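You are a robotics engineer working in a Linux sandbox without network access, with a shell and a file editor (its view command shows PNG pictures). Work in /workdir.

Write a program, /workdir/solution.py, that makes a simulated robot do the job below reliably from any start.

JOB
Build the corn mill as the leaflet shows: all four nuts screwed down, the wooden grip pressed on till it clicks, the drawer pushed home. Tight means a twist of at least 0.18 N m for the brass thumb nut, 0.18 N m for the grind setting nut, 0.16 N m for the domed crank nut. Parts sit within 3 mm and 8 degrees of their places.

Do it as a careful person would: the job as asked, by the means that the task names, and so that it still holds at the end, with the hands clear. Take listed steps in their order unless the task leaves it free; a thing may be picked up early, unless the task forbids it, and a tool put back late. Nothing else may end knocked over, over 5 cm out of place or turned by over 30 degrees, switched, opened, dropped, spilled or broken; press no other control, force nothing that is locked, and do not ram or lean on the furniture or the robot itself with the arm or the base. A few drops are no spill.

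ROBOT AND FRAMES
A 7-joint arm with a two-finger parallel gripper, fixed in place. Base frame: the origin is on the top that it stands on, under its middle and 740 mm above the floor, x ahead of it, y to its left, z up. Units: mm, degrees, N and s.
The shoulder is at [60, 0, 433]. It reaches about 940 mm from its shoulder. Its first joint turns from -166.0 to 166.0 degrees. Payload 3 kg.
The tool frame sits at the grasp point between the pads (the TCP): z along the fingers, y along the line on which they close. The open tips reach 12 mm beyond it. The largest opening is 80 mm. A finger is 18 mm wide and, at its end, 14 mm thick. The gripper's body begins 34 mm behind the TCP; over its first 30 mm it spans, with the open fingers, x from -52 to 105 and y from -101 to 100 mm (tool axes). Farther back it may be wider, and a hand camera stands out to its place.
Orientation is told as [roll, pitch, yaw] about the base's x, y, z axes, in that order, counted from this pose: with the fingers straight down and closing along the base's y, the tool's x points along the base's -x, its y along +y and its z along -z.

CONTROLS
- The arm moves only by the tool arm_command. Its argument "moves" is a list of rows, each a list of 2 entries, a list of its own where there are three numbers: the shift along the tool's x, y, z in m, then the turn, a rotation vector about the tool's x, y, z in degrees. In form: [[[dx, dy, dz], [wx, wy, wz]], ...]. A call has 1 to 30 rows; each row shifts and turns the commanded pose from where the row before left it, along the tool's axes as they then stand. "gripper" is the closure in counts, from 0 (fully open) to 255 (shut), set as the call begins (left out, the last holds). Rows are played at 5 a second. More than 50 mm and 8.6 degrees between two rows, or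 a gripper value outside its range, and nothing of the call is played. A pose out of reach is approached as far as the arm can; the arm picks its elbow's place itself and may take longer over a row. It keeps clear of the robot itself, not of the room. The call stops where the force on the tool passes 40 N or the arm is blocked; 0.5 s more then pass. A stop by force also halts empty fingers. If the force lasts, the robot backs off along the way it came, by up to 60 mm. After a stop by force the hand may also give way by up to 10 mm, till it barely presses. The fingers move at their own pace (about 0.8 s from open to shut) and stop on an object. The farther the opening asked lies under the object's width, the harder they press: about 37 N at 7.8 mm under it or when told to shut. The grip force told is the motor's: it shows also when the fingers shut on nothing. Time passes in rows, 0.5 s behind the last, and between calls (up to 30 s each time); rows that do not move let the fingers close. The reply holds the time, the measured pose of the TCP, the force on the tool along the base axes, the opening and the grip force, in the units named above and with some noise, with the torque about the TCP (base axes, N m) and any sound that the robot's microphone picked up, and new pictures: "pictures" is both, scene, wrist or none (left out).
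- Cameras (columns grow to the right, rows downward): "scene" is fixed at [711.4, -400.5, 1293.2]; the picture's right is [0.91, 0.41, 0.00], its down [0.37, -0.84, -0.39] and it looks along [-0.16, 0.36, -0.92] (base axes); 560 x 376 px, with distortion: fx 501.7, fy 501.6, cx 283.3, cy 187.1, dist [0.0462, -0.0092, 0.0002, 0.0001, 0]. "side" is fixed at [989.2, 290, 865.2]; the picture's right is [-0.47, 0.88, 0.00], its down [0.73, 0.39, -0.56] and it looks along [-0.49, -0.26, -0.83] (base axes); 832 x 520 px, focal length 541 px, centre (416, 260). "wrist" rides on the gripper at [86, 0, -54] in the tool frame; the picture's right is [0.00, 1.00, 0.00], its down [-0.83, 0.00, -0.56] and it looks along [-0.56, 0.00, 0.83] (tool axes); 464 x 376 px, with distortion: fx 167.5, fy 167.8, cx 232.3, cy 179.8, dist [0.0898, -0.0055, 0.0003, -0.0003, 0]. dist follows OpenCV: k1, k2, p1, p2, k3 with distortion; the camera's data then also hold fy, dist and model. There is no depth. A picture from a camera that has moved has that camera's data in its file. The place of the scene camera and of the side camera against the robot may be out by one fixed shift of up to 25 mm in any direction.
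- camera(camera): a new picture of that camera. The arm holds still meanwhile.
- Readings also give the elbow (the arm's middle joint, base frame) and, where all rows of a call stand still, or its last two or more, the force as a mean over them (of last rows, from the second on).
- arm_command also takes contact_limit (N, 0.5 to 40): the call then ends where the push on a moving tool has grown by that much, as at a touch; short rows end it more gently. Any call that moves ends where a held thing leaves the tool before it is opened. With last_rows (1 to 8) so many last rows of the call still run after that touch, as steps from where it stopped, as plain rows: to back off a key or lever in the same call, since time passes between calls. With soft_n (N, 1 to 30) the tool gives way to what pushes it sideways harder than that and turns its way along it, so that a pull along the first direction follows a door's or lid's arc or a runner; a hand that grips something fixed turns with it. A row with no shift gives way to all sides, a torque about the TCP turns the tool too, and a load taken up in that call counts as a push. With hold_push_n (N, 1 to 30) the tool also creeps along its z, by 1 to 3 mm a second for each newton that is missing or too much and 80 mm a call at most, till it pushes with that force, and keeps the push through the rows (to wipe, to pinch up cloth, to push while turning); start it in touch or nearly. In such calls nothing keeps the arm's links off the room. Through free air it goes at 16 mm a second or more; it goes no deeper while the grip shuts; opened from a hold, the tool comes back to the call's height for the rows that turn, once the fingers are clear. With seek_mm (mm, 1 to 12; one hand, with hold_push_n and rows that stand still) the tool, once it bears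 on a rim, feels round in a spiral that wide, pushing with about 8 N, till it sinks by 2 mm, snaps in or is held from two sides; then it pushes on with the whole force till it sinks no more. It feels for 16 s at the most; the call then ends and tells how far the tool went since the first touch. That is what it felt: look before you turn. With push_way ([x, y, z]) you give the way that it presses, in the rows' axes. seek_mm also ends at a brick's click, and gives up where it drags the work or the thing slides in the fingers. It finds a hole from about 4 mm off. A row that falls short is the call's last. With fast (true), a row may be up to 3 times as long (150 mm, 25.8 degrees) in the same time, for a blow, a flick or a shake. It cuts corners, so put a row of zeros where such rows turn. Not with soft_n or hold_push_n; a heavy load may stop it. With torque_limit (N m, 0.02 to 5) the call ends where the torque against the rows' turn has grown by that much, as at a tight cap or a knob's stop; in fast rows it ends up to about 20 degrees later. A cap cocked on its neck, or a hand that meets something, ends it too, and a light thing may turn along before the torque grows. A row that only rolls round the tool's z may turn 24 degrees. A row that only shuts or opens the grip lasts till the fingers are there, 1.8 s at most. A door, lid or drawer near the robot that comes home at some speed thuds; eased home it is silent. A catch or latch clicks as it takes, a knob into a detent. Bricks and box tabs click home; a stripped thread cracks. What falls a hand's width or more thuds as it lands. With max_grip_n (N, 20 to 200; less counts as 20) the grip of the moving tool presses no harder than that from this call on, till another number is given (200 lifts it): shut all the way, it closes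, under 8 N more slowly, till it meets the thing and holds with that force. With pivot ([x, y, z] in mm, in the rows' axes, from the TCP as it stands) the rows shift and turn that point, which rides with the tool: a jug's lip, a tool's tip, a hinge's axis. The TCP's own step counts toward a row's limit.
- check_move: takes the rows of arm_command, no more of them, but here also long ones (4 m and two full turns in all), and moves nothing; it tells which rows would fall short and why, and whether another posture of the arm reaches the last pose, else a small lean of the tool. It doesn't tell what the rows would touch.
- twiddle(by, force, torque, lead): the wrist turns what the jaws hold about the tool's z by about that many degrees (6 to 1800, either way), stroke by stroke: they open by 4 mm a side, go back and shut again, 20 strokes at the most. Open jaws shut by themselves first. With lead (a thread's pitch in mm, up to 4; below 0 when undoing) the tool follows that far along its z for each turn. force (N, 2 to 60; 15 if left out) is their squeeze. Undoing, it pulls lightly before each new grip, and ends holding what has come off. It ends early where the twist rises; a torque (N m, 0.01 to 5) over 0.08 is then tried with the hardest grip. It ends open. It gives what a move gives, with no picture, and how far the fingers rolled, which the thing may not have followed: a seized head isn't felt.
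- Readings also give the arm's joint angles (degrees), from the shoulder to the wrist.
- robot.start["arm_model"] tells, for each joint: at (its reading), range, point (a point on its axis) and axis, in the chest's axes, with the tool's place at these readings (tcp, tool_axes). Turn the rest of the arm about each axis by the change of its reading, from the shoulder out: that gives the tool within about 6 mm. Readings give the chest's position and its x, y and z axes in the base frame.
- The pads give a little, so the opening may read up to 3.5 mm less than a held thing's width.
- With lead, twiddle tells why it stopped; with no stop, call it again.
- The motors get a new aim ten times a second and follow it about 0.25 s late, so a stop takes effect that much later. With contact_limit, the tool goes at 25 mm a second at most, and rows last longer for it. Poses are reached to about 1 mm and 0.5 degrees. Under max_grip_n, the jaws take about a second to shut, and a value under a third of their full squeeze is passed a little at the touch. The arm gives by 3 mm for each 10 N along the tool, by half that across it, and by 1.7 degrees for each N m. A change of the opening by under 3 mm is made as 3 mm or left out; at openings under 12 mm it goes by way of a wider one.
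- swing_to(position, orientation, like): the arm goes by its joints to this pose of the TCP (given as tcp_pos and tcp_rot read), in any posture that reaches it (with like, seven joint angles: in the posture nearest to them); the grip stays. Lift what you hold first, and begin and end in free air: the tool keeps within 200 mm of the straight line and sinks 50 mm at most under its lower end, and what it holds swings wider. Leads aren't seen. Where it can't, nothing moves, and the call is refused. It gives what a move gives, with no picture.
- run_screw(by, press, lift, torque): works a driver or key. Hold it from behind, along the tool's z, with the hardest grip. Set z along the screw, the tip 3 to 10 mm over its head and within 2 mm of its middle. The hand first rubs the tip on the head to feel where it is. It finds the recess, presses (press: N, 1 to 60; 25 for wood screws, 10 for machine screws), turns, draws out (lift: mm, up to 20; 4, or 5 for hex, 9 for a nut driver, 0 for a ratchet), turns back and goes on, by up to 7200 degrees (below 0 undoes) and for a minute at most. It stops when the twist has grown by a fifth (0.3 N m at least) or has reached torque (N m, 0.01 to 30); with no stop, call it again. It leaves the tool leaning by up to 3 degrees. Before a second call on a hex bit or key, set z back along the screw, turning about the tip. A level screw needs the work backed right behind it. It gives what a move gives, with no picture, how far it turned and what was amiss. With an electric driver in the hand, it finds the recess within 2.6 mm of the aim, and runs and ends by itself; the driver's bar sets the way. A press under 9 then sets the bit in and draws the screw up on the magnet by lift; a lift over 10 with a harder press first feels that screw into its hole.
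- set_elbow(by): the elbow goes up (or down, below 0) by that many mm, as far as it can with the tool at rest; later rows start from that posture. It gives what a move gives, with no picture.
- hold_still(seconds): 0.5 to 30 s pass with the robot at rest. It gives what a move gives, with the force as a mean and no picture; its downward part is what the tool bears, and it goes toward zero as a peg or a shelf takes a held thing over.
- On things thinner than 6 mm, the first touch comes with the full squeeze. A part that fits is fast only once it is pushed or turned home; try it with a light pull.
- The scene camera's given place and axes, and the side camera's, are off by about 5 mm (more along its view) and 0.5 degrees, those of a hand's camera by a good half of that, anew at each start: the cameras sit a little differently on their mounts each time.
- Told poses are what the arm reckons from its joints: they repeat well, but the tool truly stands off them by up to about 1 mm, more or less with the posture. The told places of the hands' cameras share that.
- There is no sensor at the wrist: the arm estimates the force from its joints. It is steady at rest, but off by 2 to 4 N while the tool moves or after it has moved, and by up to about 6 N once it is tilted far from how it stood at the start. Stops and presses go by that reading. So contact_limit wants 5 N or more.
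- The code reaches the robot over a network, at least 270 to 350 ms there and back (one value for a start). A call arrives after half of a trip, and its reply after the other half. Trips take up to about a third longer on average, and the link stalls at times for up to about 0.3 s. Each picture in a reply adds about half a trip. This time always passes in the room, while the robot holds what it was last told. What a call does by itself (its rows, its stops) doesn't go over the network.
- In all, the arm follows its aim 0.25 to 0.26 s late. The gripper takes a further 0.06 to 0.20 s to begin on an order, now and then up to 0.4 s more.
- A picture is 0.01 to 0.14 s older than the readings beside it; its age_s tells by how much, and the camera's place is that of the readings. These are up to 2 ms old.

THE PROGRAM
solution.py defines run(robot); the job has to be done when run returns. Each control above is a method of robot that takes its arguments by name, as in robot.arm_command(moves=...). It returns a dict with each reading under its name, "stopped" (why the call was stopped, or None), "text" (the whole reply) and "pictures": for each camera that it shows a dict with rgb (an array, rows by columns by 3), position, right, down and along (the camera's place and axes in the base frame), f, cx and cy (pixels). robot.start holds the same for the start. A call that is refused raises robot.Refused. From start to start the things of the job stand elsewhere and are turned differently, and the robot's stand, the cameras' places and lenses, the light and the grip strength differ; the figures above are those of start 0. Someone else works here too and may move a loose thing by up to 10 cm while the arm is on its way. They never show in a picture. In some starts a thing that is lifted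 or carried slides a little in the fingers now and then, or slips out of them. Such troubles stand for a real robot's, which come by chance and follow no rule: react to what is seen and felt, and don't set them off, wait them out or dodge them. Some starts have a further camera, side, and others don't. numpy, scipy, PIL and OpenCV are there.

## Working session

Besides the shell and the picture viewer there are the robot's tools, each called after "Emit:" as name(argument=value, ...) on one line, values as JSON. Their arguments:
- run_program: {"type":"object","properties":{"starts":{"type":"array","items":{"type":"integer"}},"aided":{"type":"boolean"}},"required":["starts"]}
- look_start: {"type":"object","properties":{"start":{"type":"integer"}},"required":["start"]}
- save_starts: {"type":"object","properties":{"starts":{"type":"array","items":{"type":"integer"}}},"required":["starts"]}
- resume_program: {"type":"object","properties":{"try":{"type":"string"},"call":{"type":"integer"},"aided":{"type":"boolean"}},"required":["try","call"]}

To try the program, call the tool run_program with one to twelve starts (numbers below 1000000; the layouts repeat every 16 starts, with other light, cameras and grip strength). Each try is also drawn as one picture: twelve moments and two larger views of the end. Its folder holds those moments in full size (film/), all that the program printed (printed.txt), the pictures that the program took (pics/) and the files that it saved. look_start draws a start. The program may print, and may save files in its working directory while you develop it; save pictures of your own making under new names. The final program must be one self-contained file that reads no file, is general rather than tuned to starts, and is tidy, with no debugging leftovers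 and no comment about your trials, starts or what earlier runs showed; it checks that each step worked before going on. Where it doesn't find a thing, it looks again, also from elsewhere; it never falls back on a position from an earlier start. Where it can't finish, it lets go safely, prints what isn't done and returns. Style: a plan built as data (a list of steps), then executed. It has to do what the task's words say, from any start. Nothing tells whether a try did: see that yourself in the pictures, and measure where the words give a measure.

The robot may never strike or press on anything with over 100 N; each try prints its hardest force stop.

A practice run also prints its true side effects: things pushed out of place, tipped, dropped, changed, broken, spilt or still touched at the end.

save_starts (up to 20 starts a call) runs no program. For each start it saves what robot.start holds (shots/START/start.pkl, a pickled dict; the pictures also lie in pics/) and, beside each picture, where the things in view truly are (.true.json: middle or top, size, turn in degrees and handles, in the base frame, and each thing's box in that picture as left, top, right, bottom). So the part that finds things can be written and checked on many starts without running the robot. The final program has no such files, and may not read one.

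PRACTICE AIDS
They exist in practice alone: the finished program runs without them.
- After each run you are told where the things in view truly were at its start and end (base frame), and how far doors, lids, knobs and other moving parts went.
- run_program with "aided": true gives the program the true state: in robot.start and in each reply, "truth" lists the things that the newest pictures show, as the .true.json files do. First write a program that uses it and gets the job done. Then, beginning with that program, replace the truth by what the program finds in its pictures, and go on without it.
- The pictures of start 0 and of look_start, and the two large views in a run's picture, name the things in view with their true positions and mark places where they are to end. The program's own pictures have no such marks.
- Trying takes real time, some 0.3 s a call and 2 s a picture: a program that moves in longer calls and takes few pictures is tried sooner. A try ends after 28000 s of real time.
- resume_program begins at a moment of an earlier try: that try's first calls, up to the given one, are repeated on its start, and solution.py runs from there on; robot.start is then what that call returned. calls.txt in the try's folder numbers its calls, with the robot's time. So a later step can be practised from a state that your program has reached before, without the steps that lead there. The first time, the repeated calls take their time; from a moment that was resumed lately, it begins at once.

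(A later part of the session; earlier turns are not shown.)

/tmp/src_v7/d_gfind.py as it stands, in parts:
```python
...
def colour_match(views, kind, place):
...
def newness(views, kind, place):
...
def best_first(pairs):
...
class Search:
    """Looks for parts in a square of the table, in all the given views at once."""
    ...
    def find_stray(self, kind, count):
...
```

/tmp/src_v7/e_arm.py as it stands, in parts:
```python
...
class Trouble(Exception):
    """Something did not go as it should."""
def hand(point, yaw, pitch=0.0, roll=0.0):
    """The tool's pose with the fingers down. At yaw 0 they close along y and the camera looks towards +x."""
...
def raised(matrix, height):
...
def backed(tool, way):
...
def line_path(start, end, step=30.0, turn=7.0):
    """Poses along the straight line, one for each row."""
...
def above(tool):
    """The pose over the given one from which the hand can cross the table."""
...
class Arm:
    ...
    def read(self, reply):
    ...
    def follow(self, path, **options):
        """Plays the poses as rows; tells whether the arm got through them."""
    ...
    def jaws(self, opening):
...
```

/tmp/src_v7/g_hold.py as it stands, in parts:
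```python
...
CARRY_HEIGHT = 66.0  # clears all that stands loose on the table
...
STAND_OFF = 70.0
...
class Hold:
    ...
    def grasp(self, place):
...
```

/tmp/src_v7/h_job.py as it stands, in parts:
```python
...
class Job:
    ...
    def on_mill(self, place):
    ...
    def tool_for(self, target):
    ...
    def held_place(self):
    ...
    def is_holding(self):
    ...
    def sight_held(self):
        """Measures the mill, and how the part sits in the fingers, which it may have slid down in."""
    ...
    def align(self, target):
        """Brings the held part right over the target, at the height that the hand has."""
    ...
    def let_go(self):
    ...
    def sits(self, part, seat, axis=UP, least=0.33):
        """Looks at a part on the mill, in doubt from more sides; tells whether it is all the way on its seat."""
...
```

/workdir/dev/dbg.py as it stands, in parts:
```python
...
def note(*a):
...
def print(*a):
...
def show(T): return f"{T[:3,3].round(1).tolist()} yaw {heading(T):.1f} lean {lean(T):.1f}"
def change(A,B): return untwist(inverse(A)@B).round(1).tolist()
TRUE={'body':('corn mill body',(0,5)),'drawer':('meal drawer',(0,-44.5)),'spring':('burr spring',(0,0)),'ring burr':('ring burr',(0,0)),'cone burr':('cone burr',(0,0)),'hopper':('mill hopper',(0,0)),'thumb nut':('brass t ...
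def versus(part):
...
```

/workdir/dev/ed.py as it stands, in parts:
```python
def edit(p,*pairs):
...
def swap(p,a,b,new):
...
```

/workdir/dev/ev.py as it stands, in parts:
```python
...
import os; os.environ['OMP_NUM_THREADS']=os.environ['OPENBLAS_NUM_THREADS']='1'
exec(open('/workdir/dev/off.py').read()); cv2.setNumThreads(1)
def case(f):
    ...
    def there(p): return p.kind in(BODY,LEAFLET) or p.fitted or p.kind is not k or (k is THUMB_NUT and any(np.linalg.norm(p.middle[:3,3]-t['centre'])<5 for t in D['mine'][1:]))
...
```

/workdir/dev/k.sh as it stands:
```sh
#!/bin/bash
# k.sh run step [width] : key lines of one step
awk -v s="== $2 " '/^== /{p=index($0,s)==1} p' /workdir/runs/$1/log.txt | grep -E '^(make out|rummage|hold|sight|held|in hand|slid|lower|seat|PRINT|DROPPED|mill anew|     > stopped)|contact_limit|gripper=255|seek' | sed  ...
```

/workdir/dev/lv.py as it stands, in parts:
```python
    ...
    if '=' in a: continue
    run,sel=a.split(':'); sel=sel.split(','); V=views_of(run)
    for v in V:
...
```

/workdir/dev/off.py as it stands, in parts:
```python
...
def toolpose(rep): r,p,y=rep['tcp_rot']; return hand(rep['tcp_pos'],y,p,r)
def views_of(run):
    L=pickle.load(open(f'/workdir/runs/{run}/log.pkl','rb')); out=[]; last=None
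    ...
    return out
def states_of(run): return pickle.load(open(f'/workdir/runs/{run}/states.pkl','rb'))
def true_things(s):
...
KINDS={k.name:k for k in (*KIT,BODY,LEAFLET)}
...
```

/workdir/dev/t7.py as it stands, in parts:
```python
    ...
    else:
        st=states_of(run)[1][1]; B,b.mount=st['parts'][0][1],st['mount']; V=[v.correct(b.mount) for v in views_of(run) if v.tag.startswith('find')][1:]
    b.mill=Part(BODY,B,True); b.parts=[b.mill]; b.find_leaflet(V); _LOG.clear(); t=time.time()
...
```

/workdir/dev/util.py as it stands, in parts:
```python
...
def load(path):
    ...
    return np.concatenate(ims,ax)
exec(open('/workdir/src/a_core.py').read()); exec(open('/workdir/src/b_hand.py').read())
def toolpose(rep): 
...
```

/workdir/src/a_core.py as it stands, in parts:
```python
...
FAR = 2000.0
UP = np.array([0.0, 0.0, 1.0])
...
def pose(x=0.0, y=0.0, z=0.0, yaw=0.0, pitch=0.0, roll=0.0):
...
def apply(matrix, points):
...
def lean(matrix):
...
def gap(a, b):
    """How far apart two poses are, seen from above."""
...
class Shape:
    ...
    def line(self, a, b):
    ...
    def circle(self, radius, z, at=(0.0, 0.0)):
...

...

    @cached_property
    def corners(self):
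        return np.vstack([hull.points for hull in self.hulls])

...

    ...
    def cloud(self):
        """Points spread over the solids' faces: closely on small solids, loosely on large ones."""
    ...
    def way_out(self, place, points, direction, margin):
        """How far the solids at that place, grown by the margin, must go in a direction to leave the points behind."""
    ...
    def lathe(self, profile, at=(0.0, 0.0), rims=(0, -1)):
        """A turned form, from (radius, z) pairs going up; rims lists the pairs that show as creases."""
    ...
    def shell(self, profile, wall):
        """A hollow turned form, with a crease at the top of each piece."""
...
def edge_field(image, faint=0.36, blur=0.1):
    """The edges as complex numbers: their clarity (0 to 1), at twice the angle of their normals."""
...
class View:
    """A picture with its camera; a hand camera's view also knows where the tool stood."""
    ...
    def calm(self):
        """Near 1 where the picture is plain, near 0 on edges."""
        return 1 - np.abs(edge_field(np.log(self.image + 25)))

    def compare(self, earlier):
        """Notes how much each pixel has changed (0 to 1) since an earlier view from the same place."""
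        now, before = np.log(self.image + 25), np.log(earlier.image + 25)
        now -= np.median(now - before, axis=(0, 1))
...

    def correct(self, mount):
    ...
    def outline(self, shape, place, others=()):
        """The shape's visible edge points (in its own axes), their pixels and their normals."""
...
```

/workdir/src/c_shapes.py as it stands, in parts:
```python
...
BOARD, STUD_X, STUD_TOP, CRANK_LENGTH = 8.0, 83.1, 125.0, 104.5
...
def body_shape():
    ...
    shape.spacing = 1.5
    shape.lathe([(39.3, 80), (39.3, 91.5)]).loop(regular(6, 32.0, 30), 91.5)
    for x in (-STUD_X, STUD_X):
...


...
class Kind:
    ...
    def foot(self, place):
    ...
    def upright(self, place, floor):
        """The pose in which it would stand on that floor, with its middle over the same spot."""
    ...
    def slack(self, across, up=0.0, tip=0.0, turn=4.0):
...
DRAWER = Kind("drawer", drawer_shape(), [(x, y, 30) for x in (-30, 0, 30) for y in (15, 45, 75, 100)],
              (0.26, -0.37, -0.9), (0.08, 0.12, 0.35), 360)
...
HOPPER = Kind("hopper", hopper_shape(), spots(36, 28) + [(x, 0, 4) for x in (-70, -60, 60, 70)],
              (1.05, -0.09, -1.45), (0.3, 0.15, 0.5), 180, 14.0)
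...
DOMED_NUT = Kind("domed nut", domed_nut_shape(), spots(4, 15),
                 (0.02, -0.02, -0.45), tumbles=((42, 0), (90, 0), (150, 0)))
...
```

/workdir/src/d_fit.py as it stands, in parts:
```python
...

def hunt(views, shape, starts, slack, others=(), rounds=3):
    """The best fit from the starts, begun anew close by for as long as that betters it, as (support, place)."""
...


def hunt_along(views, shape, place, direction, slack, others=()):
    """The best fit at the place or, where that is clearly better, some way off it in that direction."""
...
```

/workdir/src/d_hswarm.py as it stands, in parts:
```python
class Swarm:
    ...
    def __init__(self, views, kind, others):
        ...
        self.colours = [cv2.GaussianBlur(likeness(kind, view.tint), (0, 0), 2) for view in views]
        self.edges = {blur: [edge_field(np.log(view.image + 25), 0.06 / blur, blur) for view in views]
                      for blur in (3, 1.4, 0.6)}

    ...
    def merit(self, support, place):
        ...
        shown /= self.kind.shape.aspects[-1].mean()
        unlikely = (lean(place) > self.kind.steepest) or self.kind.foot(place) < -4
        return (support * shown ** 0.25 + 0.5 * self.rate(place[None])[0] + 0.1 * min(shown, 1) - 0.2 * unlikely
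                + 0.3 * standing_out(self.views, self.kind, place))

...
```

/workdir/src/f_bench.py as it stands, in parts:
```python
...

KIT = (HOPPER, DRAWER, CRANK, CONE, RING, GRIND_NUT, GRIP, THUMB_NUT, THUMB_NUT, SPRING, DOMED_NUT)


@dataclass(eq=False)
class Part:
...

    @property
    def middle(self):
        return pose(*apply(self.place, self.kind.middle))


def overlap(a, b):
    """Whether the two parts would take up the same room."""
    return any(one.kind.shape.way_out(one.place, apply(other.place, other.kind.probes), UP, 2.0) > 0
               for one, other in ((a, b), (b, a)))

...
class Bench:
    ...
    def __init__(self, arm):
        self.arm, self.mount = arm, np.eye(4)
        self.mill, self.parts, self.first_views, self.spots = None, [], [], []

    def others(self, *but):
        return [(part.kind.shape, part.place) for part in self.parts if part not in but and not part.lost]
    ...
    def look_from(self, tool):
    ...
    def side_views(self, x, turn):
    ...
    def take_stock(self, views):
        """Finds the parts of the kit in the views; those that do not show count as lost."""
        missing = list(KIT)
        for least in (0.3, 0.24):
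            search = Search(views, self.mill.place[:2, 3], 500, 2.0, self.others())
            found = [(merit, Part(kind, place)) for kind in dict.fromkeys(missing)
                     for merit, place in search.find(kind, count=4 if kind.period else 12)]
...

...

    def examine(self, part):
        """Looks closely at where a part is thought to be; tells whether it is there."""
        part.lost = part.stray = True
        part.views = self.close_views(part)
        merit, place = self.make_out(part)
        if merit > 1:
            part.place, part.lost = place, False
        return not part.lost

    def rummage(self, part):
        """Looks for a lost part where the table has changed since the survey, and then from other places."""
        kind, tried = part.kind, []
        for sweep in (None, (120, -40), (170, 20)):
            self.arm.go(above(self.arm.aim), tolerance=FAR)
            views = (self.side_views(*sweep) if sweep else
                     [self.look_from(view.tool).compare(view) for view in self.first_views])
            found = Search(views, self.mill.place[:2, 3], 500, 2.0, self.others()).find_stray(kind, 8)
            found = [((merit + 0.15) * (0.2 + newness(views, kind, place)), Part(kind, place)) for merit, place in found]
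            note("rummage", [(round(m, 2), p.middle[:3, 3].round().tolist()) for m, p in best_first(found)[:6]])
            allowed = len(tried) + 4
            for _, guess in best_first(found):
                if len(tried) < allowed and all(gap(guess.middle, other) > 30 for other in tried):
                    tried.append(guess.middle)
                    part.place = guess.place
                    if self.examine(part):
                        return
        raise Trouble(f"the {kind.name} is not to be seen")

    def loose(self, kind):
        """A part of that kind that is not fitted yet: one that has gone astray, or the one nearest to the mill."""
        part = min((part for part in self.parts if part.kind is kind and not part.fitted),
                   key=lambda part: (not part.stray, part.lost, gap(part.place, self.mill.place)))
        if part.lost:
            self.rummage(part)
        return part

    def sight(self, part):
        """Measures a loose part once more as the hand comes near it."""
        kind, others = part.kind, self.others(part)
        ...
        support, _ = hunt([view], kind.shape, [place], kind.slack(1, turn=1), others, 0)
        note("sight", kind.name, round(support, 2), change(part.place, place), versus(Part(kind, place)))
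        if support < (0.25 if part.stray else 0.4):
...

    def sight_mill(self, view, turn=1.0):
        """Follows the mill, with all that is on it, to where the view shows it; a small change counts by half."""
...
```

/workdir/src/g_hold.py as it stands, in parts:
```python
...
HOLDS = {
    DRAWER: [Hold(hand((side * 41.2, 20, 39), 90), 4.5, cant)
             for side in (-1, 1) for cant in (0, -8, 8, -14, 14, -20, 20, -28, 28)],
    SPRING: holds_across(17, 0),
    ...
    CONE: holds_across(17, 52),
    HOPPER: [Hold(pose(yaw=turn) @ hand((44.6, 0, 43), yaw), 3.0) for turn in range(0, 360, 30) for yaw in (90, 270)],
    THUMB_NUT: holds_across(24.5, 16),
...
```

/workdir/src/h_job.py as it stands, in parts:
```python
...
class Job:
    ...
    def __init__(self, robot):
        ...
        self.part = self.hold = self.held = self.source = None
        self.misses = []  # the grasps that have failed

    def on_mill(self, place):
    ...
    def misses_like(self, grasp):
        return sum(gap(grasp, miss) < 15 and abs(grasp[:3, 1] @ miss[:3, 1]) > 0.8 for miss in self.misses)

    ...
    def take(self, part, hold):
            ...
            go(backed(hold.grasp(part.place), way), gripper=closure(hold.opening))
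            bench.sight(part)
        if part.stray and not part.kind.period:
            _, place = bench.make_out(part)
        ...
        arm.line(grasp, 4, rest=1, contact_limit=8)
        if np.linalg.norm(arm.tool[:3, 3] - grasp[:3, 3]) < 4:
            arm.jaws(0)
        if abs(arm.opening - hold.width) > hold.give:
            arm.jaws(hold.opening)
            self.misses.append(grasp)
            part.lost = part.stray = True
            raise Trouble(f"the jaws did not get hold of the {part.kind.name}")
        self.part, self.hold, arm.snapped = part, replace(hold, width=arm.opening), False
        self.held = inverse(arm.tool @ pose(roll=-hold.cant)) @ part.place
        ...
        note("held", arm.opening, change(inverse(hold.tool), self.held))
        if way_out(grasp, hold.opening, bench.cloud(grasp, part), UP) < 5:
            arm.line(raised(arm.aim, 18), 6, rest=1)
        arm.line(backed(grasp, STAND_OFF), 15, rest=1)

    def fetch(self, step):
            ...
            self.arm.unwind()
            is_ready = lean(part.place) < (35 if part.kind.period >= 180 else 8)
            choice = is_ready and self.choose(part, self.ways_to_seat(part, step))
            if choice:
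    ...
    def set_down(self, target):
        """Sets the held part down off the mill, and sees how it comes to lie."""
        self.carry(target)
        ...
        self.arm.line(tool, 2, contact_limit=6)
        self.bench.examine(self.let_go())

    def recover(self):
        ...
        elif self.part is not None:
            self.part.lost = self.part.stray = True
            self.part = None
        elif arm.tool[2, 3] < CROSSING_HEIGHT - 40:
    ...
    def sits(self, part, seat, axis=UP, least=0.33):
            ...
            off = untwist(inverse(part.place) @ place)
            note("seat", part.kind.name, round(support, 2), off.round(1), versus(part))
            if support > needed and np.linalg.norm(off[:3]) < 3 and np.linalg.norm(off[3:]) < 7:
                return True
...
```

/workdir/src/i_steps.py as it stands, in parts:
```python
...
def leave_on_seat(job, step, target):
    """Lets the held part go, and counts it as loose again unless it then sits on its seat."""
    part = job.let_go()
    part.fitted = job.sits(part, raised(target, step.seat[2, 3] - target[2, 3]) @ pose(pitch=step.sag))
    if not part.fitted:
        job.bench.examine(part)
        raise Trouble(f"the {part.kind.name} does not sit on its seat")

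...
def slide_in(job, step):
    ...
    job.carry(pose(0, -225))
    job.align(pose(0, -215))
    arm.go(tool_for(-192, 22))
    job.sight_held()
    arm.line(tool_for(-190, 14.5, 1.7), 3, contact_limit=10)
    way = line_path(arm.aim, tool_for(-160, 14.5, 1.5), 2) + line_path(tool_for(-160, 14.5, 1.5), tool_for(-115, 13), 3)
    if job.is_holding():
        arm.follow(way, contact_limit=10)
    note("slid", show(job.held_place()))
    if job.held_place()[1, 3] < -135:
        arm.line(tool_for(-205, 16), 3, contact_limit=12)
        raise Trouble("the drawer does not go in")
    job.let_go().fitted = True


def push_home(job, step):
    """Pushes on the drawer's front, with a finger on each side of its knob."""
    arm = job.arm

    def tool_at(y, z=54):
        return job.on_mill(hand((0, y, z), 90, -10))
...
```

```bash
while pgrep -f "dev/ev.py" >/dev/null; do sleep 5; done; cat /tmp/ev.txt
```

```text
## hopper ok 117 128 135 137 141 144 144 146 148 148 148 154 155 155 156 | neg 76 69
BAD pos_hopper_019_14_0078 hopper s0.70 d[2,10,-10] tilt 62/32 y0 foot -21 [(70,32),(67,30),(66,32),(64,0),(63,0),(61,0)]
## drawer ok 114 118 122 128 130 131 132 132 132 135 135 137 137 138 139 140 141 141 143 156 | neg 89 87 87 84 83 79 78 75 74 73 72 71 70 70 69 69 69
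## crank ok 121 126 130 130 131 133 134 134 136 137 139 140 141 141 142 144 145 147 147 147 148 148 157 | neg 104 103 101 100 99 98 98 97 95 94 94 90 89
## cone burr ok 119 154 156 163 | neg 
## ring burr ok 111 124 124 127 127 129 129 131 131 131 133 133 135 135 135 141 146 146 150 153 | neg 108 103 100 100 99 97 96 95 95 93 93 90 90 89 74 72 71
BAD pos_ring_023_311_0534 ring burr s0.86 d[153,-11,-71] tilt 14/91 y-20 foot 78 [(86,91),(84,81),(82,76),(80,91),(73,50),(69,0)]
## grind nut ok 105 110 120 129 134 142 146 147 147 147 148 150 159 | neg 
## wooden grip ok 103 111 117 122 126 139 | neg 89 87 85 84 79 78 69
## thumb nut ok 114 118 127 127 129 130 134 137 138 138 139 142 143 143 144 154 159 160 | neg 102 97 95 95 93 93 92 92 92 90 90 89 89 89 88 88 87 84 83 81 78 77
BAD pos_thumb_023_303_0344 thumb nut s1.30 d[0,1,-6] tilt 180/0 y0 foot 115 [(130,0),(130,178),(129,0),(125,177),(124,176),(124,1)]
BAD pos_thumb_023_303_0454 thumb nut s1.25 d[0,0,-6] tilt 180/0 y0 foot 115 [(125,0),(124,0),(124,178),(123,177),(122,178),(120,2)]
BAD pos_thumb_023_309_0384 thumb nut s1.06 d[-60,87,-3] tilt 99/41 y0 foot 102 [(106,41),(96,41),(74,144),(71,0),(68,87),(68,10)]
BAD pos_thumb_023_309_0521 thumb nut s0.82 d[-84,-21,-5] tilt 99/0 y0 foot 102 [(82,0),(78,0),(76,2),(74,42),(71,90),(70,27)]
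## spring ok 108 111 113 115 115 118 127 134 | neg 82 81 81 78
BAD pos_spring_019_5_0052 spring s0.92 d[-15,-70,86] tilt 90/63 y0 foot -3 [(92,63),(90,54),(87,55),(82,89),(77,4),(73,88)]
BAD pos_spring_019_5_0175 spring s0.90 d[3,3,12] tilt 90/89 y0 foot 77 [(90,89),(75,81),(75,90),(74,53),(73,11),(69,50)]
BAD pos_spring_019_5_0205 spring s0.92 d[-3,-1,6] tilt 90/39 y0 foot 77 [(92,39),(91,88),(90,42),(85,0),(84,6),(84,0)]
BAD pos_spring_019_5_0212 spring s0.90 d[-3,0,5] tilt 90/35 y0 foot 77 [(90,35),(89,34),(85,68),(82,86),(82,88),(79,88)]
## domed nut ok 121 127 128 132 137 | neg 
BAD pos_domed_023_307_0477 domed nut s1.23 d[-2,1,1] tilt 0/149 y0 foot 0 [(123,149),(113,12),(113,11),(111,3),(111,10),(107,143)]
745s
```

```bash
cd /workdir && bash dev/k.sh 023_start304 3 170 | head -60; grep -B6 -A3 "passed 40" runs/023_start304/log.txt | cut -c1-200 | head -30
```

```text
hold 88 0 41 [270,-2,24,32,-8,13] 0 to [478,-11,161,56,-12,8] [0,0,144.7] yaw 180 lean 0.0
sight spring 0.65 [1.1,-0.2,0,0,0,0] TRUE[0.6,0.3,0]
sight spring 0.37 [-0.1,-0.1,0,0,0,0] TRUE[0.7,0.4,0]
PRINT the spring is no longer where it was
#221 arm14 contact_limit=15 p[354.2,4.5,122.2] r[0.4,14.8,29.8] F[0.2,2.5,-0.8] w30 g0.1
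sight mill 0.5 [1.2,-1.5,0,0,0,0.1] TRUE[1.3,-1.3,0] y-1
rummage [((0.25),[330,-8,15]),((0.23),[191,30,13]),((0.22),[191,30,13]),((0.22),[159,27,11]),((0.22),[193,29,16]),((0.21),[192,29,15])]
make out spring 0.3 [(0.48,24),(0.47,85),(0.45,25),(0.45,24),(0.49,26),(0.44,0)] col 0.99 [332,-8.3,8] yaw 146.7 lean 0 TRUE[-0,0.3,0]
make out spring 0.24 [(0.4,55),(0.33,58),(0.27,11),(0.24,0)] col 0.66 [213.2,47,12] yaw -81.5 lean 55.3 TRUE[118.8,-55,-4]
make out spring 0.21 [(0.34,64),(0.66,22),(0.44,63),(0.37,51),(0.57,90),(0.37,0)] col 0.61 [176,24.7,2.9] yaw -0.6 lean 22.2 TRUE[156,-32.7,5.1]
PRINT the hand cannot get at the spring
sight mill 0.48 [0.3,-1.2,0,0,0,-0.3] TRUE[1.1,-1.8,0] y-0
rummage [((0.28),[330,-9,16]),((0.25),[331,-9,14]),((0.25),[331,-9,15]),((0.16),[764,42,12]),((0.15),[763,59,12]),((0.15),[507,-5,13])]
make out spring 0.28 [(0.44,25),(0.47,23),(0.48,4),(0.47,74),(0.44,31),(0.41,0)] col 0.99 [331.7,-9,0] yaw 0.5 lean 0 TRUE[0.3,1,8]
make out spring 0.22 [(0.53,63),(0.43,71),(0.27,24),(0.34,46),(0.3,30),(0.28,0)] col 0.88 [730,24.1,-1.2] yaw 118.8 lean 63.3 TRUE[-398,-32.1,9.2]
hold 6 0 69 [670,2,9,118,-0,0] 0 to [707,0,26,30,0,-0] [-254.5,-29,15.1] yaw -166.5 lean 63.3
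sight spring 0.58 [2.5,-3.1,0.1,-2.2,-2.6,-0] TRUE[-400.2,-34.6,11.4]
     > stopped in row 3: the force on the tool passed its limit at 40 N (the readings are from after the stop)
PRINT the arm did not get there (stopped in row 3: the force on the tool passed its limit at 40 N (the readings are from after the stop)
#373 arm14 contact_limit=15 p[731.6,23.3,114.7] r[-0.9,-2.3,121.7] F[1.3,1.6,-1.4] w25 g0
sight mill 0.46 [0.8,-0,0,0,0,0.1] TRUE[1.6,-1.1,0] y-0
hold 12 0 72 [673,2,7,-52,0,-0] 0 to [692,-1,26,41,0,-0] [-236.6,-11.7,14.9] yaw 13.4 lean 60.7
sight spring 0 [0.6,-0.7,-0.2,-0.7,2.7,0] TRUE[-400.7,-35.1,12.1]
PRINT the spring is no longer where it was
#383 arm14 contact_limit=15 p[732.9,27.8,146.9] r[-0.1,-0.3,-50] F[0.4,1.4,-0.6] w26.1 g0
sight mill 0.58 [-0.9,0.7,0,0,0,0.1] TRUE[0.2,-0.7,0] y-0
rummage [((0.28),[330,-8,15]),((0.25),[331,-9,16]),((0.24),[331,-9,16]),((0.16),[504,-4,14]),((0.16),[505,-3,14]),((0.16),[506,-1,12])]
make out spring 0.33 [(0.51,25),(0.48,10),(0.51,25),(0.48,5),(0.4,55),(0.43,0)] col 0.95 [336.6,-11.1,6.1] yaw -179.3 lean 25.3 TRUE[-4.6,3.1,1.9]
hold 48 0 103 [275,-2,22,-17,-4,9] 0 to [248,-15,24,60,-23,14] [216.1,-84.7,8.2] yaw 45.4 lean 5.0
sight spring 0.55 [0.2,0.2,0,0.2,-0.5,0] TRUE[-4.4,3.3,1.9]
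sight spring 0.58 [0.2,-0,-0,0,-0.6,0] TRUE[-4.2,3.3,2]
make out spring 0.3 [(0.51,25),(0.49,14),(0.45,21),(0.45,14),(0.5,27),(0.43,0)] col 0.97 [336.2,-11.4,6] yaw -179.6 lean 24.6 TRUE[-4.2,3.4,2]
#418 arm9 contact_limit=8 p[335.3,-9.3,24.4] r[-6.6,8.1,-20.3] F[1.8,0.9,0.2] w30 g0
     > stopped in row 9: contact
#419 arm1 gripper=255 p[335.3,-9.4,24.3] r[-6.6,8.1,-20.3] F[1.6,1,-0.4] w16 g27.1
held 16 [1.6,-0.5,-1.5,0.1,-0.3,0.3]
#424 arm10 contact_limit=6 p[301.6,-62.3,26.2] r[0.2,27,44.9] F[1.6,1.9,0.8] w16 g26.9
make out spring 0.28 [(0.51,20),(0.48,26),(0.49,4),(0.46,3),(0.49,26),(0.47,0)] col 0.74 [296.1,-69.6,8] yaw -159.5 lean 0 TRUE[-0.1,1.6,0]
hold 66 0 42 [246,-16,24,7,-2,15] 0 to [477,-11,161,56,-12,8] [0,0,144.7] yaw 60 lean 0.0
sight spring 0.54 [0.1,-0.4,0,0,0,0] TRUE[0.1,1.3,0]
sight spring 0.46 [0.3,-0.4,0,0,0,0] TRUE[0.6,1.1,0]
make out spring 0.25 [(0.44,29),(0.47,9),(0.46,11),(0.5,4),(0.52,10),(0.45,0)] col 0.72 [295.6,-69.1,8] yaw -159.5 lean 0 TRUE[0.4,1.1,0]
#440 arm10 contact_limit=8 p[295,-69.1,23.9] r[0.1,14.8,-9.6] F[1.7,2.4,0.6] w29.6 g0.1
#441 arm1 gripper=255 p[295.1,-69,23.9] r[-0.3,15.2,-9.6] F[2,2.2,0.8] w16.8 g26.8
held 16.8 [-0.3,0.2,0.1,-0.2,0.3,0.1]
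     > stopped in row 5: the held thing left the tool
PRINT the spring slipped out
sight mill 0.54 [0.1,0.1,0,0,0,0] TRUE[0.8,-0.8,0] y-0
rummage [((0.53),[294,-70,13]),((0.48),[298,-71,16]),((0.47),[298,-71,16]),((0.47),[296,-71,14]),((0.45),[295,-70,13]),((0.45),[296,-70,13])]
make out spring 0.34 [(0.54,16),(0.5,29),(0.5,32),(0.52,4),(0.55,17),(0.52,0)] col 0.84 [296.3,-68.4,8] yaw 159.8 lean 0 TRUE[0.7,0.4,0]
hold 70 0 44 [246,-16,24,146,8,12] 0 to [477,-11,161,56,12,-8] [0,0,144.6] yaw -120 lean 0.0
sight spring 0.39 [0.1,0,0,0,0,0] TRUE[0.8,0.4,0]
sight spring 0 [-0,0,0,0,0,0] TRUE[0.8,0.4,0]
PRINT the spring is no longer where it was
#483 arm14 contact_limit=15 p[313.2,-88.8,122.9] r[-0.4,-15,129.8] F[0.8,2.3,-0.3] w29.6 g0
sight mill 0.53 [1.2,0.3,0,0,0,-0] TRUE[1.8,-0.3,0] y-0
rummage [((0.59),[294,-70,13]),((0.52),[296,-69,13]),((0.5),[295,-70,16]),((0.49),[297,-69,15]),((0.47),[295,-67,8]),((0.44),[298,-68,11])]
make out spring 0.31 [(0.51,19),(0.47,21),(0.46,22),(0.54,3),(0.43,40),(0.45,0)] col 0.68 [296.1,-68.5,7.3] yaw 0.1 lean 3 TRUE[0.9,0.5,0.7]
hold 62 0 46 [246,-16,23,167,6,16] 0 to [477,-11,161,56,12,-8] [0,0,144.6] yaw 60 lean 0.0
sight spring 0.59 [1.9,-0.8,-0,-3.6,-6.8,0] TRUE[-1,1.3,0.8]
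```

```bash
cd /workdir && python3 - <<'E'
import sys; sys.path.insert(0,'/workdir/dev')
from ed import *
edit('src/d_fit.py',('''def hunt(views''','''def agreement(view, shape, place, others=()):
    """How well the edges run along the shape's outline: about 0 by chance, and 1 where it is out of sight."""
    _, pixels, normals = view.outline(shape, place, others)
    columns, rows = np.int32(pixels.round()).T
    edges = edge_field(np.log(view.image + 25), 0.06, 1.0)[rows, columns]
    return float((edges * (normals @ (1, -1j)) ** 2).real.mean()) if len(pixels) > 20 else 1.0


def hunt(views'''))
swap('dev/off.py','def views_of(','def states_of','''def views_of(run,want=None):
    L=pickle.load(open(f'/workdir/runs/{run}/log.pkl','rb')); out=[]; last=None
    for i,(t,r) in enumerate(L):
        if 'tcp_pos' in r: last=r
        if r.get('pictures') and 'wrist' in r['pictures'] and last and t!='start' and (want is None or want(i,t)): v=View(r['pictures']['wrist'],toolpose(last),last['gripper_width']); v.tag=t; v.i=i; v.truth=r.get('truth'); out.append(v)
    return out
''')
edit('dev/lv.py',("V=views_of(run)","V=views_of(run,lambda i,g:'all' in sel or str(i) in sel or any(t in g for t in sel if not t.isdigit()))"))
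edit('dev/t7.py',("for v in views_of(run) if v.tag.startswith('find')]","for v in views_of(run,lambda i,t:t.startswith('find'))]"))
E
cat > dev/t30.py <<'E'
exec(open('/workdir/dev/ev.py').read().split("def case")[0]); import re
def go(run):
    if not os.path.exists(f'/workdir/runs/{run}/log.txt'): return []
    ev={}
    for l in open(f'/workdir/runs/{run}/log.txt'):
        m=re.match(r'#(\d+) cam',l)
        if m: c=int(m[1])
        m=re.match(r'sight ([a-z ]+) ([\d.]+) \S+ TRUE(\(old\))?(\S+)',l)
        if m and m[1]!='mill' and 'tilt' not in l and not m[3]: ev[c]=(m[1],float(m[2]),np.array(eval(m[4])))
    mount=states_of(run)[1][1]['mount']; out=[]
    for v in views_of(run,lambda i,t:i in ev):
        n,s,d=ev[v.i]; k=KINDS[n]; v.correct(mount); t=min((t for t in v.truth if t['name']==TRUE[n][0]),key=lambda t:np.linalg.norm(t['centre']-d-v.tool[:3,3]))
        P=pose(*-d)@pose(*t['centre'][:2],t['foot_top_z'][0],t['yaw'])@pose(*TRUE[n][1]); there=np.linalg.norm(d)<4
        if there: P=hunt([v],k.shape,[P],k.slack(2))[1]
        out.append((n,'pos' if there else 'gone',s,agreement(v,k.shape,P),v.i-2 in ev,run,v.i,np.linalg.norm(d)))
        if there:
            a=np.random.rand()*6.28; r=15+np.random.rand()*25; s,Q=hunt([v],k.shape,[pose(r*np.cos(a),r*np.sin(a))@P],k.slack(4))
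            if gap(P,Q)>5: out.append((n,'neg',s,agreement(v,k.shape,Q),v.i-2 in ev,run,v.i,r))
    return out
from multiprocessing import Pool
with Pool(2) as p: R=sum(p.map(go,[os.path.basename(d) for d in glob.glob('/workdir/runs/02[023]*')],1),[])
for n in KINDS:
    f=lambda lab,j,rev:sorted((round(100*r[j]) for r in R if r[0]==n and r[1]==lab and r[3]<1),reverse=rev)[:6]
    if f('pos',2,0): print(n,'S pos',f('pos',2,0),'neg',f('neg',2,1),' G pos',f('pos',3,0),'neg',f('neg',3,1))
print([(r[0][:5],r[2],round(r[3],2),int(r[4]),round(r[7])) for r in R if r[1]=='gone' and r[7]>10])
E
python3 dev/t30.py | sed 's/, /,/g'
```

```text
hopper S pos [59,60,62,64,64,65] neg [33,31,24,24,24,23]  G pos [80,82,82,83,83,83] neg [43,41,37,29,26,25]
drawer S pos [45,47,48,49,49,50] neg [52,51,49,49,47,45]  G pos [62,62,64,64,65,65] neg [55,50,50,49,45,45]
crank S pos [58,62,64,66,67,67] neg [41,40,39,37,37,37]  G pos [71,73,73,73,73,74] neg [39,35,33,33,33,32]
cone burr S pos [59,62,64,66,66,67] neg [32,30,29,27,27,26]  G pos [66,66,68,68,69,69] neg [22,17,15,15,15,14]
ring burr S pos [57,58,59,63,64,64] neg [48,46,43,43,42,40]  G pos [60,62,66,68,70,70] neg [65,57,49,49,48,48]
grind nut S pos [48,48,49,53,53,54] neg [24,22,22,21,21,20]  G pos [62,69,71,71,72,73] neg [24,24,20,17,15,14]
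wooden grip S pos [48,49,50,51,53,53] neg [40,38,31,30,30,30]  G pos [47,49,64,67,67,68] neg [57,37,29,28,28,26]
thumb nut S pos [44,45,45,48,50,52] neg [41,38,37,34,33,33]  G pos [51,54,54,56,63,65] neg [52,36,35,31,30,30]
spring S pos [0,37,39,39,45,46] neg [51,43,43,42,37,34]  G pos [-2,25,34,36,37,38] neg [43,28,18,18,18,18]
domed nut S pos [44,51,52,52,52,52] neg [54,44,42,41,39,38]  G pos [20,49,51,53,53,56] neg [38,33,27,24,20,14]
[('ring ',0.09,0.0,0,66),('cone ',0.11,-0.06,0,64),('sprin',0.58,0.04,0,402),('sprin',0.0,-0.03,0,402),('crank',0.44,-0.03,0,416),('crank',0.44,0.0,1,416),('crank',0.41,-0.0,0,105),('crank',0.46,0.02,1,105),('crank',0.23,0.03,0,414),('crank',0.45,0.0,0,392),('crank',0.44,0.03,1,392),('crank',0.29,0.19,0,18),('crank',0.26,0.19,1,19),('crank',0.43,0.01,0,414),('crank',0.35,0.01,1,413),('crank',0.39,0.12,0,16),('crank',0.43,0.15,1,16),('crank',0.45,-0.0,0,412),('crank',0.42,-0.03,1,412),('crank',0.43,-0.04,0,113),('crank',0.45,-0.1,1,114),('cone ',0.11,0.03,0,64),('ring ',0.11,-0.0,0,97),('thumb',0.02,-0.12,0,222),('thumb',0.11,0.15,0,225),('sprin',0.54,-0.33,0,13),('sprin',0.46,-0.44,1,13)]
```

```bash
cd /workdir && cat > dev/t31.py <<'E'
exec(open('/workdir/dev/ev.py').read().split("def case")[0]); import re
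def go(run):
    if not os.path.exists(f'/workdir/runs/{run}/log.txt'): return []
    ev={}; S=states_of(run); out=[]
    for l in open(f'/workdir/runs/{run}/log.txt'):
        m=re.match(r'#(\d+) cam',l)
        if m: c=int(m[1])
        if l.startswith('sight mill'): cm=c
        if l.startswith('== '): st=int(l.split()[1])
        if l.startswith('seat ') and st+1 in S: ev[st]=cm
    V={v.i:v.correct(S[1][1]['mount']) for v in views_of(run,lambda i,t:i in ev.values())}
    for st in ev:
        step=_FULL[st]; k=step.kind; P=[Part(KINDS[n],p,f) for n,p,f in S[st+1][1]['parts']]
        me=min((p for p in P if p.kind is k and p.fitted),key=lambda p:gap(p.place,P[0].place@step.seat)); O=[(p.kind.shape,p.place) for p in P if p is not me]
        for lab,s in (('pos',st),('neg',st-1)):
            if s not in ev: continue
            v=V[ev[s]]; sup,pl=hunt_along([v],k.shape,me.place,UP,np.r_[.5,.5,2,1,1,1 if k.period else 0],O); off=np.linalg.norm(pl[:3,3]-me.place[:3,3])
            if lab=='pos' or off<3: out.append((st,lab,sup,agreement(v,k.shape,pl,O),off))
    return out
from multiprocessing import Pool
with Pool(2) as p: R=sum(p.map(go,[os.path.basename(d) for d in glob.glob('/workdir/runs/02[23]*')],1),[])
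for n in range(19):
    f=lambda lab,j,rev:sorted((round(100*r[j]) for r in R if r[0]==n and r[1]==lab),reverse=rev)[:5]
    if f('pos',2,0): print(n,_FULL[n].kind.name,'S pos',f('pos',2,0),'neg',f('neg',2,1),' G pos',f('pos',3,0),'neg',f('neg',3,1),'off',f('pos',4,1)[:2])
E
python3 - <<'E'
import sys; sys.path.insert(0,'/workdir/dev')
from ed import *
edit('src/c_shapes.py',("shape.lathe([(39.3, 80), (39.3, 91.5)]).loop","shape.shell([(39.3, 80), (39.3, 91.5)], 9).circle(39.3, 80).loop"))
E
python3 dev/t31.py | sed 's/, /,/g'
```

```text
2 drawer S pos [60,61,63,65,65] neg []  G pos [45,50,51,51,52] neg [] off [179,94]
3 spring S pos [35,38,40,41,43] neg [33,33]  G pos [21,21,27,27,30] neg [21,1] off [967,856]
4 ring burr S pos [68,69,70,71,74] neg [36,36,36,34,33]  G pos [59,69,70,71,71] neg [22,21,19,18,18] off [105,95]
5 cone burr S pos [47,48,49,51,52] neg [43,39,37,31,30]  G pos [32,32,33,35,35] neg [6,0,-10,-12,-12] off [188,120]
6 hopper S pos [56,58,58,59,59] neg [28,26,26,23,22]  G pos [74,77,78,78,79] neg [14,8,2,1,0] off [159,116]
7 thumb nut S pos [70,72,74,76,76] neg [34,27,25,20,19]  G pos [57,59,61,62,62] neg [39,-2,-4,-6,-7] off [165,110]
8 thumb nut S pos [63,69,69,72,72] neg []  G pos [59,61,62,63,64] neg [] off [150,128]
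9 thumb nut S pos [71,73,78,80,82] neg [52,26,16]  G pos [45,50,51,52,53] neg [0,-5,-23] off [157,141]
10 thumb nut S pos [80,82,82,83,84] neg []  G pos [72,72,73,73,73] neg [] off [194,179]
11 grind nut S pos [53,55,59,60,63] neg [32,26,24]  G pos [57,64,65,66,67] neg [-31,-33,-35] off [92,84]
12 grind nut S pos [49,53,55,56,58] neg []  G pos [61,62,65,65,68] neg [] off [187,164]
13 crank S pos [46,47,48,52,53] neg [23,21,21,21,18]  G pos [54,54,56,56,57] neg [-8,-8,-12,-13,-13] off [319,221]
14 domed nut S pos [62,62,65,72,78] neg [24]  G pos [37,40,48,48,52] neg [-38] off [144,143]
15 domed nut S pos [55,59,63,63,65] neg []  G pos [15,22,27,28,29] neg [] off [107,93]
16 crank S pos [43,45,49,49,50] neg [69,66,62,60,60]  G pos [53,53,54,55,55] neg [62,59,59,59,58] off [358,309]
17 wooden grip S pos [65,69,70,72,75] neg [35,34,26,26,26]  G pos [63,64,65,66,68] neg [29,27,26,25,24] off [188,161]
```

```bash
cd /workdir && python3 - <<'E'
import sys; sys.path.insert(0,'/workdir/dev')
from ed import *
swap('src/d_fit.py','def agreement(','def hunt(','''def agreement(views, shape, place, others):
    """How well the edges run along the shape's outline: about 0 by chance, and 1 where it is out of sight."""
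    cosines = []
    for view in views:
        _, pixels, normals = view.outline(shape, place, others)
        columns, rows = np.int32(pixels.round()).T
        cosines.extend((edge_field(view.logs, 0.06, 1.0)[rows, columns] * (normals @ (1, -1j)) ** 2).real)
    return float(np.mean(cosines)) if len(cosines) > 20 else 1.0


''')
edit('src/a_core.py',('''    @cached_property
    def calm(self):''','''    @property
    def logs(self):
        return np.log(self.image + 25)

    @cached_property
    def calm(self):'''),('edge_field(np.log(self.image + 25))','edge_field(self.logs)'),('np.log(self.image + 25), np.log(earlier.image + 25)','self.logs, earlier.logs'))
edit('src/d_gfind.py',('np.log(view.image + 25)','view.logs')); edit('src/d_hswarm.py',('''[edge_field(np.log(view.image + 25), 0.06 / blur, blur) for view in views]
                      for blur''','[edge_field(view.logs, 0.06 / blur, blur) for view in views] for blur'),
('''        unlikely = (lean(place) > self.kind.steepest) or self.kind.foot(place) < -4
''','''        unlikely = (lean(place) > self.kind.steepest or self.kind.foot(place) < -4
                    or colour_match(self.views, self.kind, place) < 0.1)
'''))
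swap('src/f_bench.py','    def examine(','    def loose(','''    def examine(self, part):
        """Looks closely at where a part is thought to be; returns (merit, place, views) for what shows there."""
        for _ in range(2):
            looked_at, part.views = part.middle, self.close_views(part)
            merit, part.place = self.make_out(part)
            if merit < 1 or gap(looked_at, part.middle) < 45:
                break
        return merit - 0.04 * sum(gap(part.middle, miss) < 20 for miss in self.misses), part.place, part.views

    def likely_places(self, kind, sweep):
        """Where a lost part may lie: by what has changed since the survey, or by pictures from other places."""
        self.arm.go(above(self.arm.aim), tolerance=FAR)
        views = (self.side_views(*sweep) if sweep else
                 [self.look_from(view.tool).compare(view) for view in self.first_views])
        found = Search(views, self.mill.place[:2, 3], 500, 2.0, self.others()).find_stray(kind, 8)
        found = best_first(((merit + 0.15) * (0.2 + newness(views, kind, place)), place) for merit, place in found)
        note("rummage", [(round(float(m), 2), apply(p, kind.middle).round().tolist()) for m, p in found[:6]])
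        return [place for _, place in found]

    def rummage(self, part):
        """Looks for a lost part where it was last, and then all over the table; returns its place and views."""
        tried, finds = [], [self.examine(part)]
        for sweep, least in ((None, 1.04), ((120, -40), 1.0), ((170, 20), 0.85)):
            allowed = len(tried) + 4
            for part.place in self.likely_places(part.kind, sweep) if finds[0][0] < SURE else ():
                if finds[0][0] < SURE and len(tried) < allowed and all(gap(part.middle, other) > 30 for other in tried):
                    tried.append(part.middle)
                    finds = best_first([*finds, self.examine(part)])
            if finds[0][0] > least:
                return finds[0][1:]
        raise Trouble(f"the {part.kind.name} is not to be seen")

''')
edit('src/f_bench.py',('''            self.rummage(part)
''','''            part.place, part.views = self.rummage(part)
            part.lost, part.stray = False, True
'''),
('SPRING, DOMED_NUT)\n','SPRING, DOMED_NUT)\nSURE = 1.1  # the merit at which the search for a lost part ends\n'),
('''self.first_views, self.spots = None, [], [], []
''','''self.first_views, self.spots = None, [], [], []
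        self.misses = []  # the grasps that have failed
'''),
('''        """Finds the parts of the kit in the views; those that do not show count as lost."""''','''        """Finds the parts of the kit in the views; those that do not show clearly count as lost."""'''),
('for least in (0.3, 0.24):','for least in (0.3, 0.24, 0.0):'),
('''[(merit, Part(kind, place)) for kind in dict''','''[(merit, Part(kind, place, lost=not least)) for kind in dict'''),
('''        """Measures a loose part once more as the hand comes near it."""''','''        """Measures a loose part once more as the hand comes near it; tells whether it is still there."""'''))
swap('src/f_bench.py','        note("sight", kind','    def sight_mill','''        is_there = agreement([view], kind.shape, place, others) + support / 2 > (0.38 if part.stray else 0.6)
        note("sight", kind.name, round(support, 2), change(part.place, place), versus(Part(kind, place)), round(agreement([view], kind.shape, place, others), 2))
        if is_there:
            part.place = place
        return is_there

''')
edit('src/f_bench.py',('''        return pose(*apply(self.place, self.kind.middle))
''','''        return pose(*apply(self.place, self.kind.middle))

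    def lose(self, how):
        """Marks it as to be looked for anew; returns the trouble to raise."""
        self.lost = self.stray = True
        return Trouble(f"the {self.kind.name} {how}")
'''))
edit('src/h_job.py',('        self.misses = []  # the grasps that have failed\n',''),('for miss in self.misses','for miss in self.bench.misses'),
('''            bench.sight(part)
''','''            if not bench.sight(part):
                bench.misses += [hold.grasp(part.place)] * part.stray
                raise part.lose("is no longer where it was")
'''),
('''        if np.linalg.norm(arm.tool[:3, 3] - grasp[:3, 3]) < 4:
            arm.jaws(0)
        if abs(arm.opening - hold.width) > hold.give:
            arm.jaws(hold.opening)
            self.misses.append(grasp)
            part.lost = part.stray = True
            raise Trouble(f"the jaws did not get hold of the {part.kind.name}")
''','''        is_round_it = np.linalg.norm(arm.tool[:3, 3] - grasp[:3, 3]) < (10 if part.stray else 4)
        if is_round_it:
            arm.jaws(0)
        if not is_round_it or abs(arm.opening - hold.width) > hold.give or arm.opening < 1:
            arm.jaws(hold.opening)
            bench.misses.append(grasp)
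            raise part.lose("did not come between the jaws")
'''),
('''            is_ready = lean(part.place) < (35 if part.kind.period >= 180 else 8)
''','''            is_on_pin = gap(part.place, self.on_mill(step.seat)) < 12
            is_ready = lean(part.place) < (50 if part.kind.period >= 180 or is_on_pin else 8)
'''),
('''        part.lost = part.stray = True
        raise Trouble(f"the hand cannot get at the {part.kind.name}")''','''        self.bench.misses.append(part.middle)
        raise part.lose("lies where the hand cannot get at it")'''),
('''        if way_out(grasp, hold.opening, bench.cloud(grasp, part), UP) < 5:
            arm.line(raised(arm.aim, 18), 6, rest=1)
        arm.line(backed(grasp, STAND_OFF), 15, rest=1)
''','''        is_free_above = way_out(grasp, hold.opening, bench.cloud(grasp, part), UP) < 5
        if is_free_above:
            arm.line(raised(arm.aim, 18), 6, rest=1)
        if not is_free_above or part.kind.foot(part.place) < CARRY_HEIGHT:
            arm.line(backed(grasp, STAND_OFF), 15, rest=1)
'''),
('''        """Sets the held part down off the mill, and sees how it comes to lie."""''','''        """Sets the held part down, to be looked at and taken anew."""'''),
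('        self.bench.examine(self.let_go())\n','        part = self.let_go()\n        part.lost = part.stray = True\n'),
('''            self.part.lost = self.part.stray = True
            self.part = None''','''            part, self.part = self.part, None
            part.place, part.lost, part.stray = part.kind.upright(arm.tool @ self.held, BOARD), True, True'''),
('''            note("seat", part.kind.name, round(support, 2), off.round(1), versus(part))
            if support > needed and np''','''            is_there = support > needed and agreement(views, part.kind.shape, place, bench.others(part)) > 0.08
            note("seat", part.kind.name, round(support, 2), off.round(1), versus(part), round(agreement(views, part.kind.shape, place, bench.others(part)), 2))
            if is_there and np'''))
edit('src/i_steps.py',('''    part = job.let_go()
    part.fitted = job.sits(part, raised(target, step.seat[2, 3] - target[2, 3]) @ pose(pitch=step.sag))
    if not part.fitted:
        job.bench.examine(part)
        raise Trouble(f"the {part.kind.name} does not sit on its seat")''','''    least, part = 0.33 if job.is_holding() else 0.42, job.let_go()
    part.fitted = job.sits(part, raised(target, step.seat[2, 3] - target[2, 3]) @ pose(pitch=step.sag), least=least)
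    if not part.fitted:
        raise part.lose("does not sit on its seat")'''))
swap('src/i_steps.py','    job.align(pose(0, -215))','def push_home','''    job.align(pose(0, -215))
    for _ in range(3):
        if job.is_holding():
            arm.go(tool_for(-192, 22))
            job.sight_held()
            arm.line(tool_for(-190, 14.5, 1.7), 3, contact_limit=10)
        if job.is_holding():
            entered = tool_for(-160, 14.5, 1.5)
            arm.follow(line_path(arm.aim, entered, 2) + line_path(entered, tool_for(-115, 13), 3), contact_limit=10)
        note("slid", show(job.held_place()))
        if job.held_place()[1, 3] > -135:
            job.let_go().fitted = True
            return
        if job.is_holding():
            arm.line(tool_for(-200, 16), 3, contact_limit=12)
    raise Trouble("the drawer did not go in")


''')
edit('src/g_hold.py',('''    DRAWER: [Hold(hand((side * 41.2, 20, 39), 90), 4.5, cant)
             for side in (-1, 1) for cant in (0, -8, 8, -14, 14, -20, 20, -28, 28)],''','''    DRAWER: [Hold(hand((side * 41.2, 20, 39), 90, pitch), 4.5, cant)
             for side in (-1, 1) for pitch in (0, -15) for cant in (0, -8, 8, -14, 14, -20, 20, -28, 28)],'''),
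('''    HOPPER: [Hold(pose(yaw=turn) @ hand((44.6, 0, 43), yaw), 3.0) for turn in range(0, 360, 30) for yaw in (90, 270)],''',
'''    HOPPER: [Hold(pose(yaw=turn) @ hand((44.6, 0, 43), yaw, pitch), 3.0)
             for turn in range(0, 360, 30) for yaw in (90, 270) for pitch in (0, -25, 25)],'''))
E
grep -h -A12 "^== [16] " runs/022_*/log.txt | grep "^hold" | cut -c1-110 | sed 's/\.0//g' | sort | uniq | head -24; grep -h "^held" runs/02[23]*/log.txt | awk '{print $2}' | sort -n | head -30 | tr '\n' ' '; grep -h -A1 "left the tool" runs/02[02]*/log.txt | grep "^#" | sed 's/.* w/w/' | cut -c1-12 | tr '\n' ' '
```

```text
hold 17 0 13 [739,-51,47,-78,0,0] 0 to [437,-64,51,-67,0,0] [0,-115,12] yaw 0 
hold 17 0 15 [756,-48,47,-90,-0,-0] 0 to [455,-55,51,-96,-0,-0] [0,-115,12] yaw 
hold 17 0 15 [757,-48,47,-91,-0,-0] 0 to [457,-55,51,-96,-0,-0] [0,-115,12] yaw 
hold 17 0 21 [775,3,47,-89,0,-8] -8 to [453,-5,51,-69,0,0] [0,-115,12] yaw 0 l
hold 17 0 22 [784,3,47,-93,-0,-8] -8 to [454,-2,51,-88,0,0] [0,-115,12] yaw 0 
hold 17 0 22 [786,4,47,-90,-0,-8] -8 to [476,-0,51,-88,0,0] [0,-115,12] yaw 0 
hold 17 0 27 [782,-51,47,-99,-1,-8] -8 to [428,-64,51,-74,0,0] [0,-115,12] yaw 0
hold 17 0 27 [795,-1,47,-93,-0,-8] -8 to [467,-4,51,-80,0,0] [0,-115,12] yaw 0
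hold 17 0 27 [797,3,47,-92,-1,-14] -14 to [474,-3,51,-81,0,0] [0,-115,12] yaw 0.
hold 17 0 27 [802,-53,47,-86,1,-14] -14 to [474,-63,51,-60,0,0] [0,-115,12] yaw 
hold 17 0 28 [800,1,47,-91,-0,-14] -14 to [501,-4,51,-89,0,0] [0,-115,12] yaw 0.
hold 17 0 33 [818,3,47,-93,-1,-20] -20 to [485,-1,51,-78,0,0] [0,-115,12] yaw 0.
hold 48 0 19 [768,-9,57,99,0,0] 0 to [510,-11,161,112,0,0] [0,0,118] yaw 180
hold 48 0 22 [772,-63,57,74,0,0] 0 to [517,-70,161,97,0,0] [0,0,118] yaw 0 l
hold 48 0 7 [729,-57,57,39,0,0] 0 to [473,-62,161,31,0,0] [0,0,118] yaw 0 le
hold 48 0 7 [735,-60,57,29,0,0] 0 to [465,-70,161,52,0,0] [0,0,118] yaw 0 le
hold 48 0 7 [738,-61,57,52,0,0] 0 to [478,-69,161,58,0,0] [0,0,118] yaw 0 le
hold 48 0 7 [750,-6,57,36,0,0] 0 to [478,-8,161,38,0,0] [0,0,118] yaw 180 le
hold 48 0 8 [751,-6,57,41,0,0] 0 to [493,-11,161,57,0,0] [0,0,118] yaw 180 l
hold 48 0 8 [758,-5,57,38,0,0] 0 to [500,-7,161,38,0,0] [0,0,118] yaw 180 le
hold 48 0 9 [749,-11,57,68,0,0] 0 to [488,-13,161,78,0,0] [0,0,118] yaw 0 le
hold 48 0 9 [750,-7,57,68,0,0] 0 to [494,-12,161,77,0,0] [0,0,118] yaw 180 l
hold 48 0 9 [757,-9,57,69,0,0] 0 to [510,-12,161,69,0,0] [0,0,118] yaw 180 l
2.2 2.9 3.0 3.1 3.1 3.1 3.1 3.2 3.2 3.3 3.3 3.3 3.3 3.5 3.9 3.9 4.0 4.0 4.0 4.0 4.0 4.0 4.1 4.1 4.2 4.2 4.2 4.2 4.5 4.5 w0.0 g22.0 j w0.0 g31.6 j w0.0 g23.2 j 
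```

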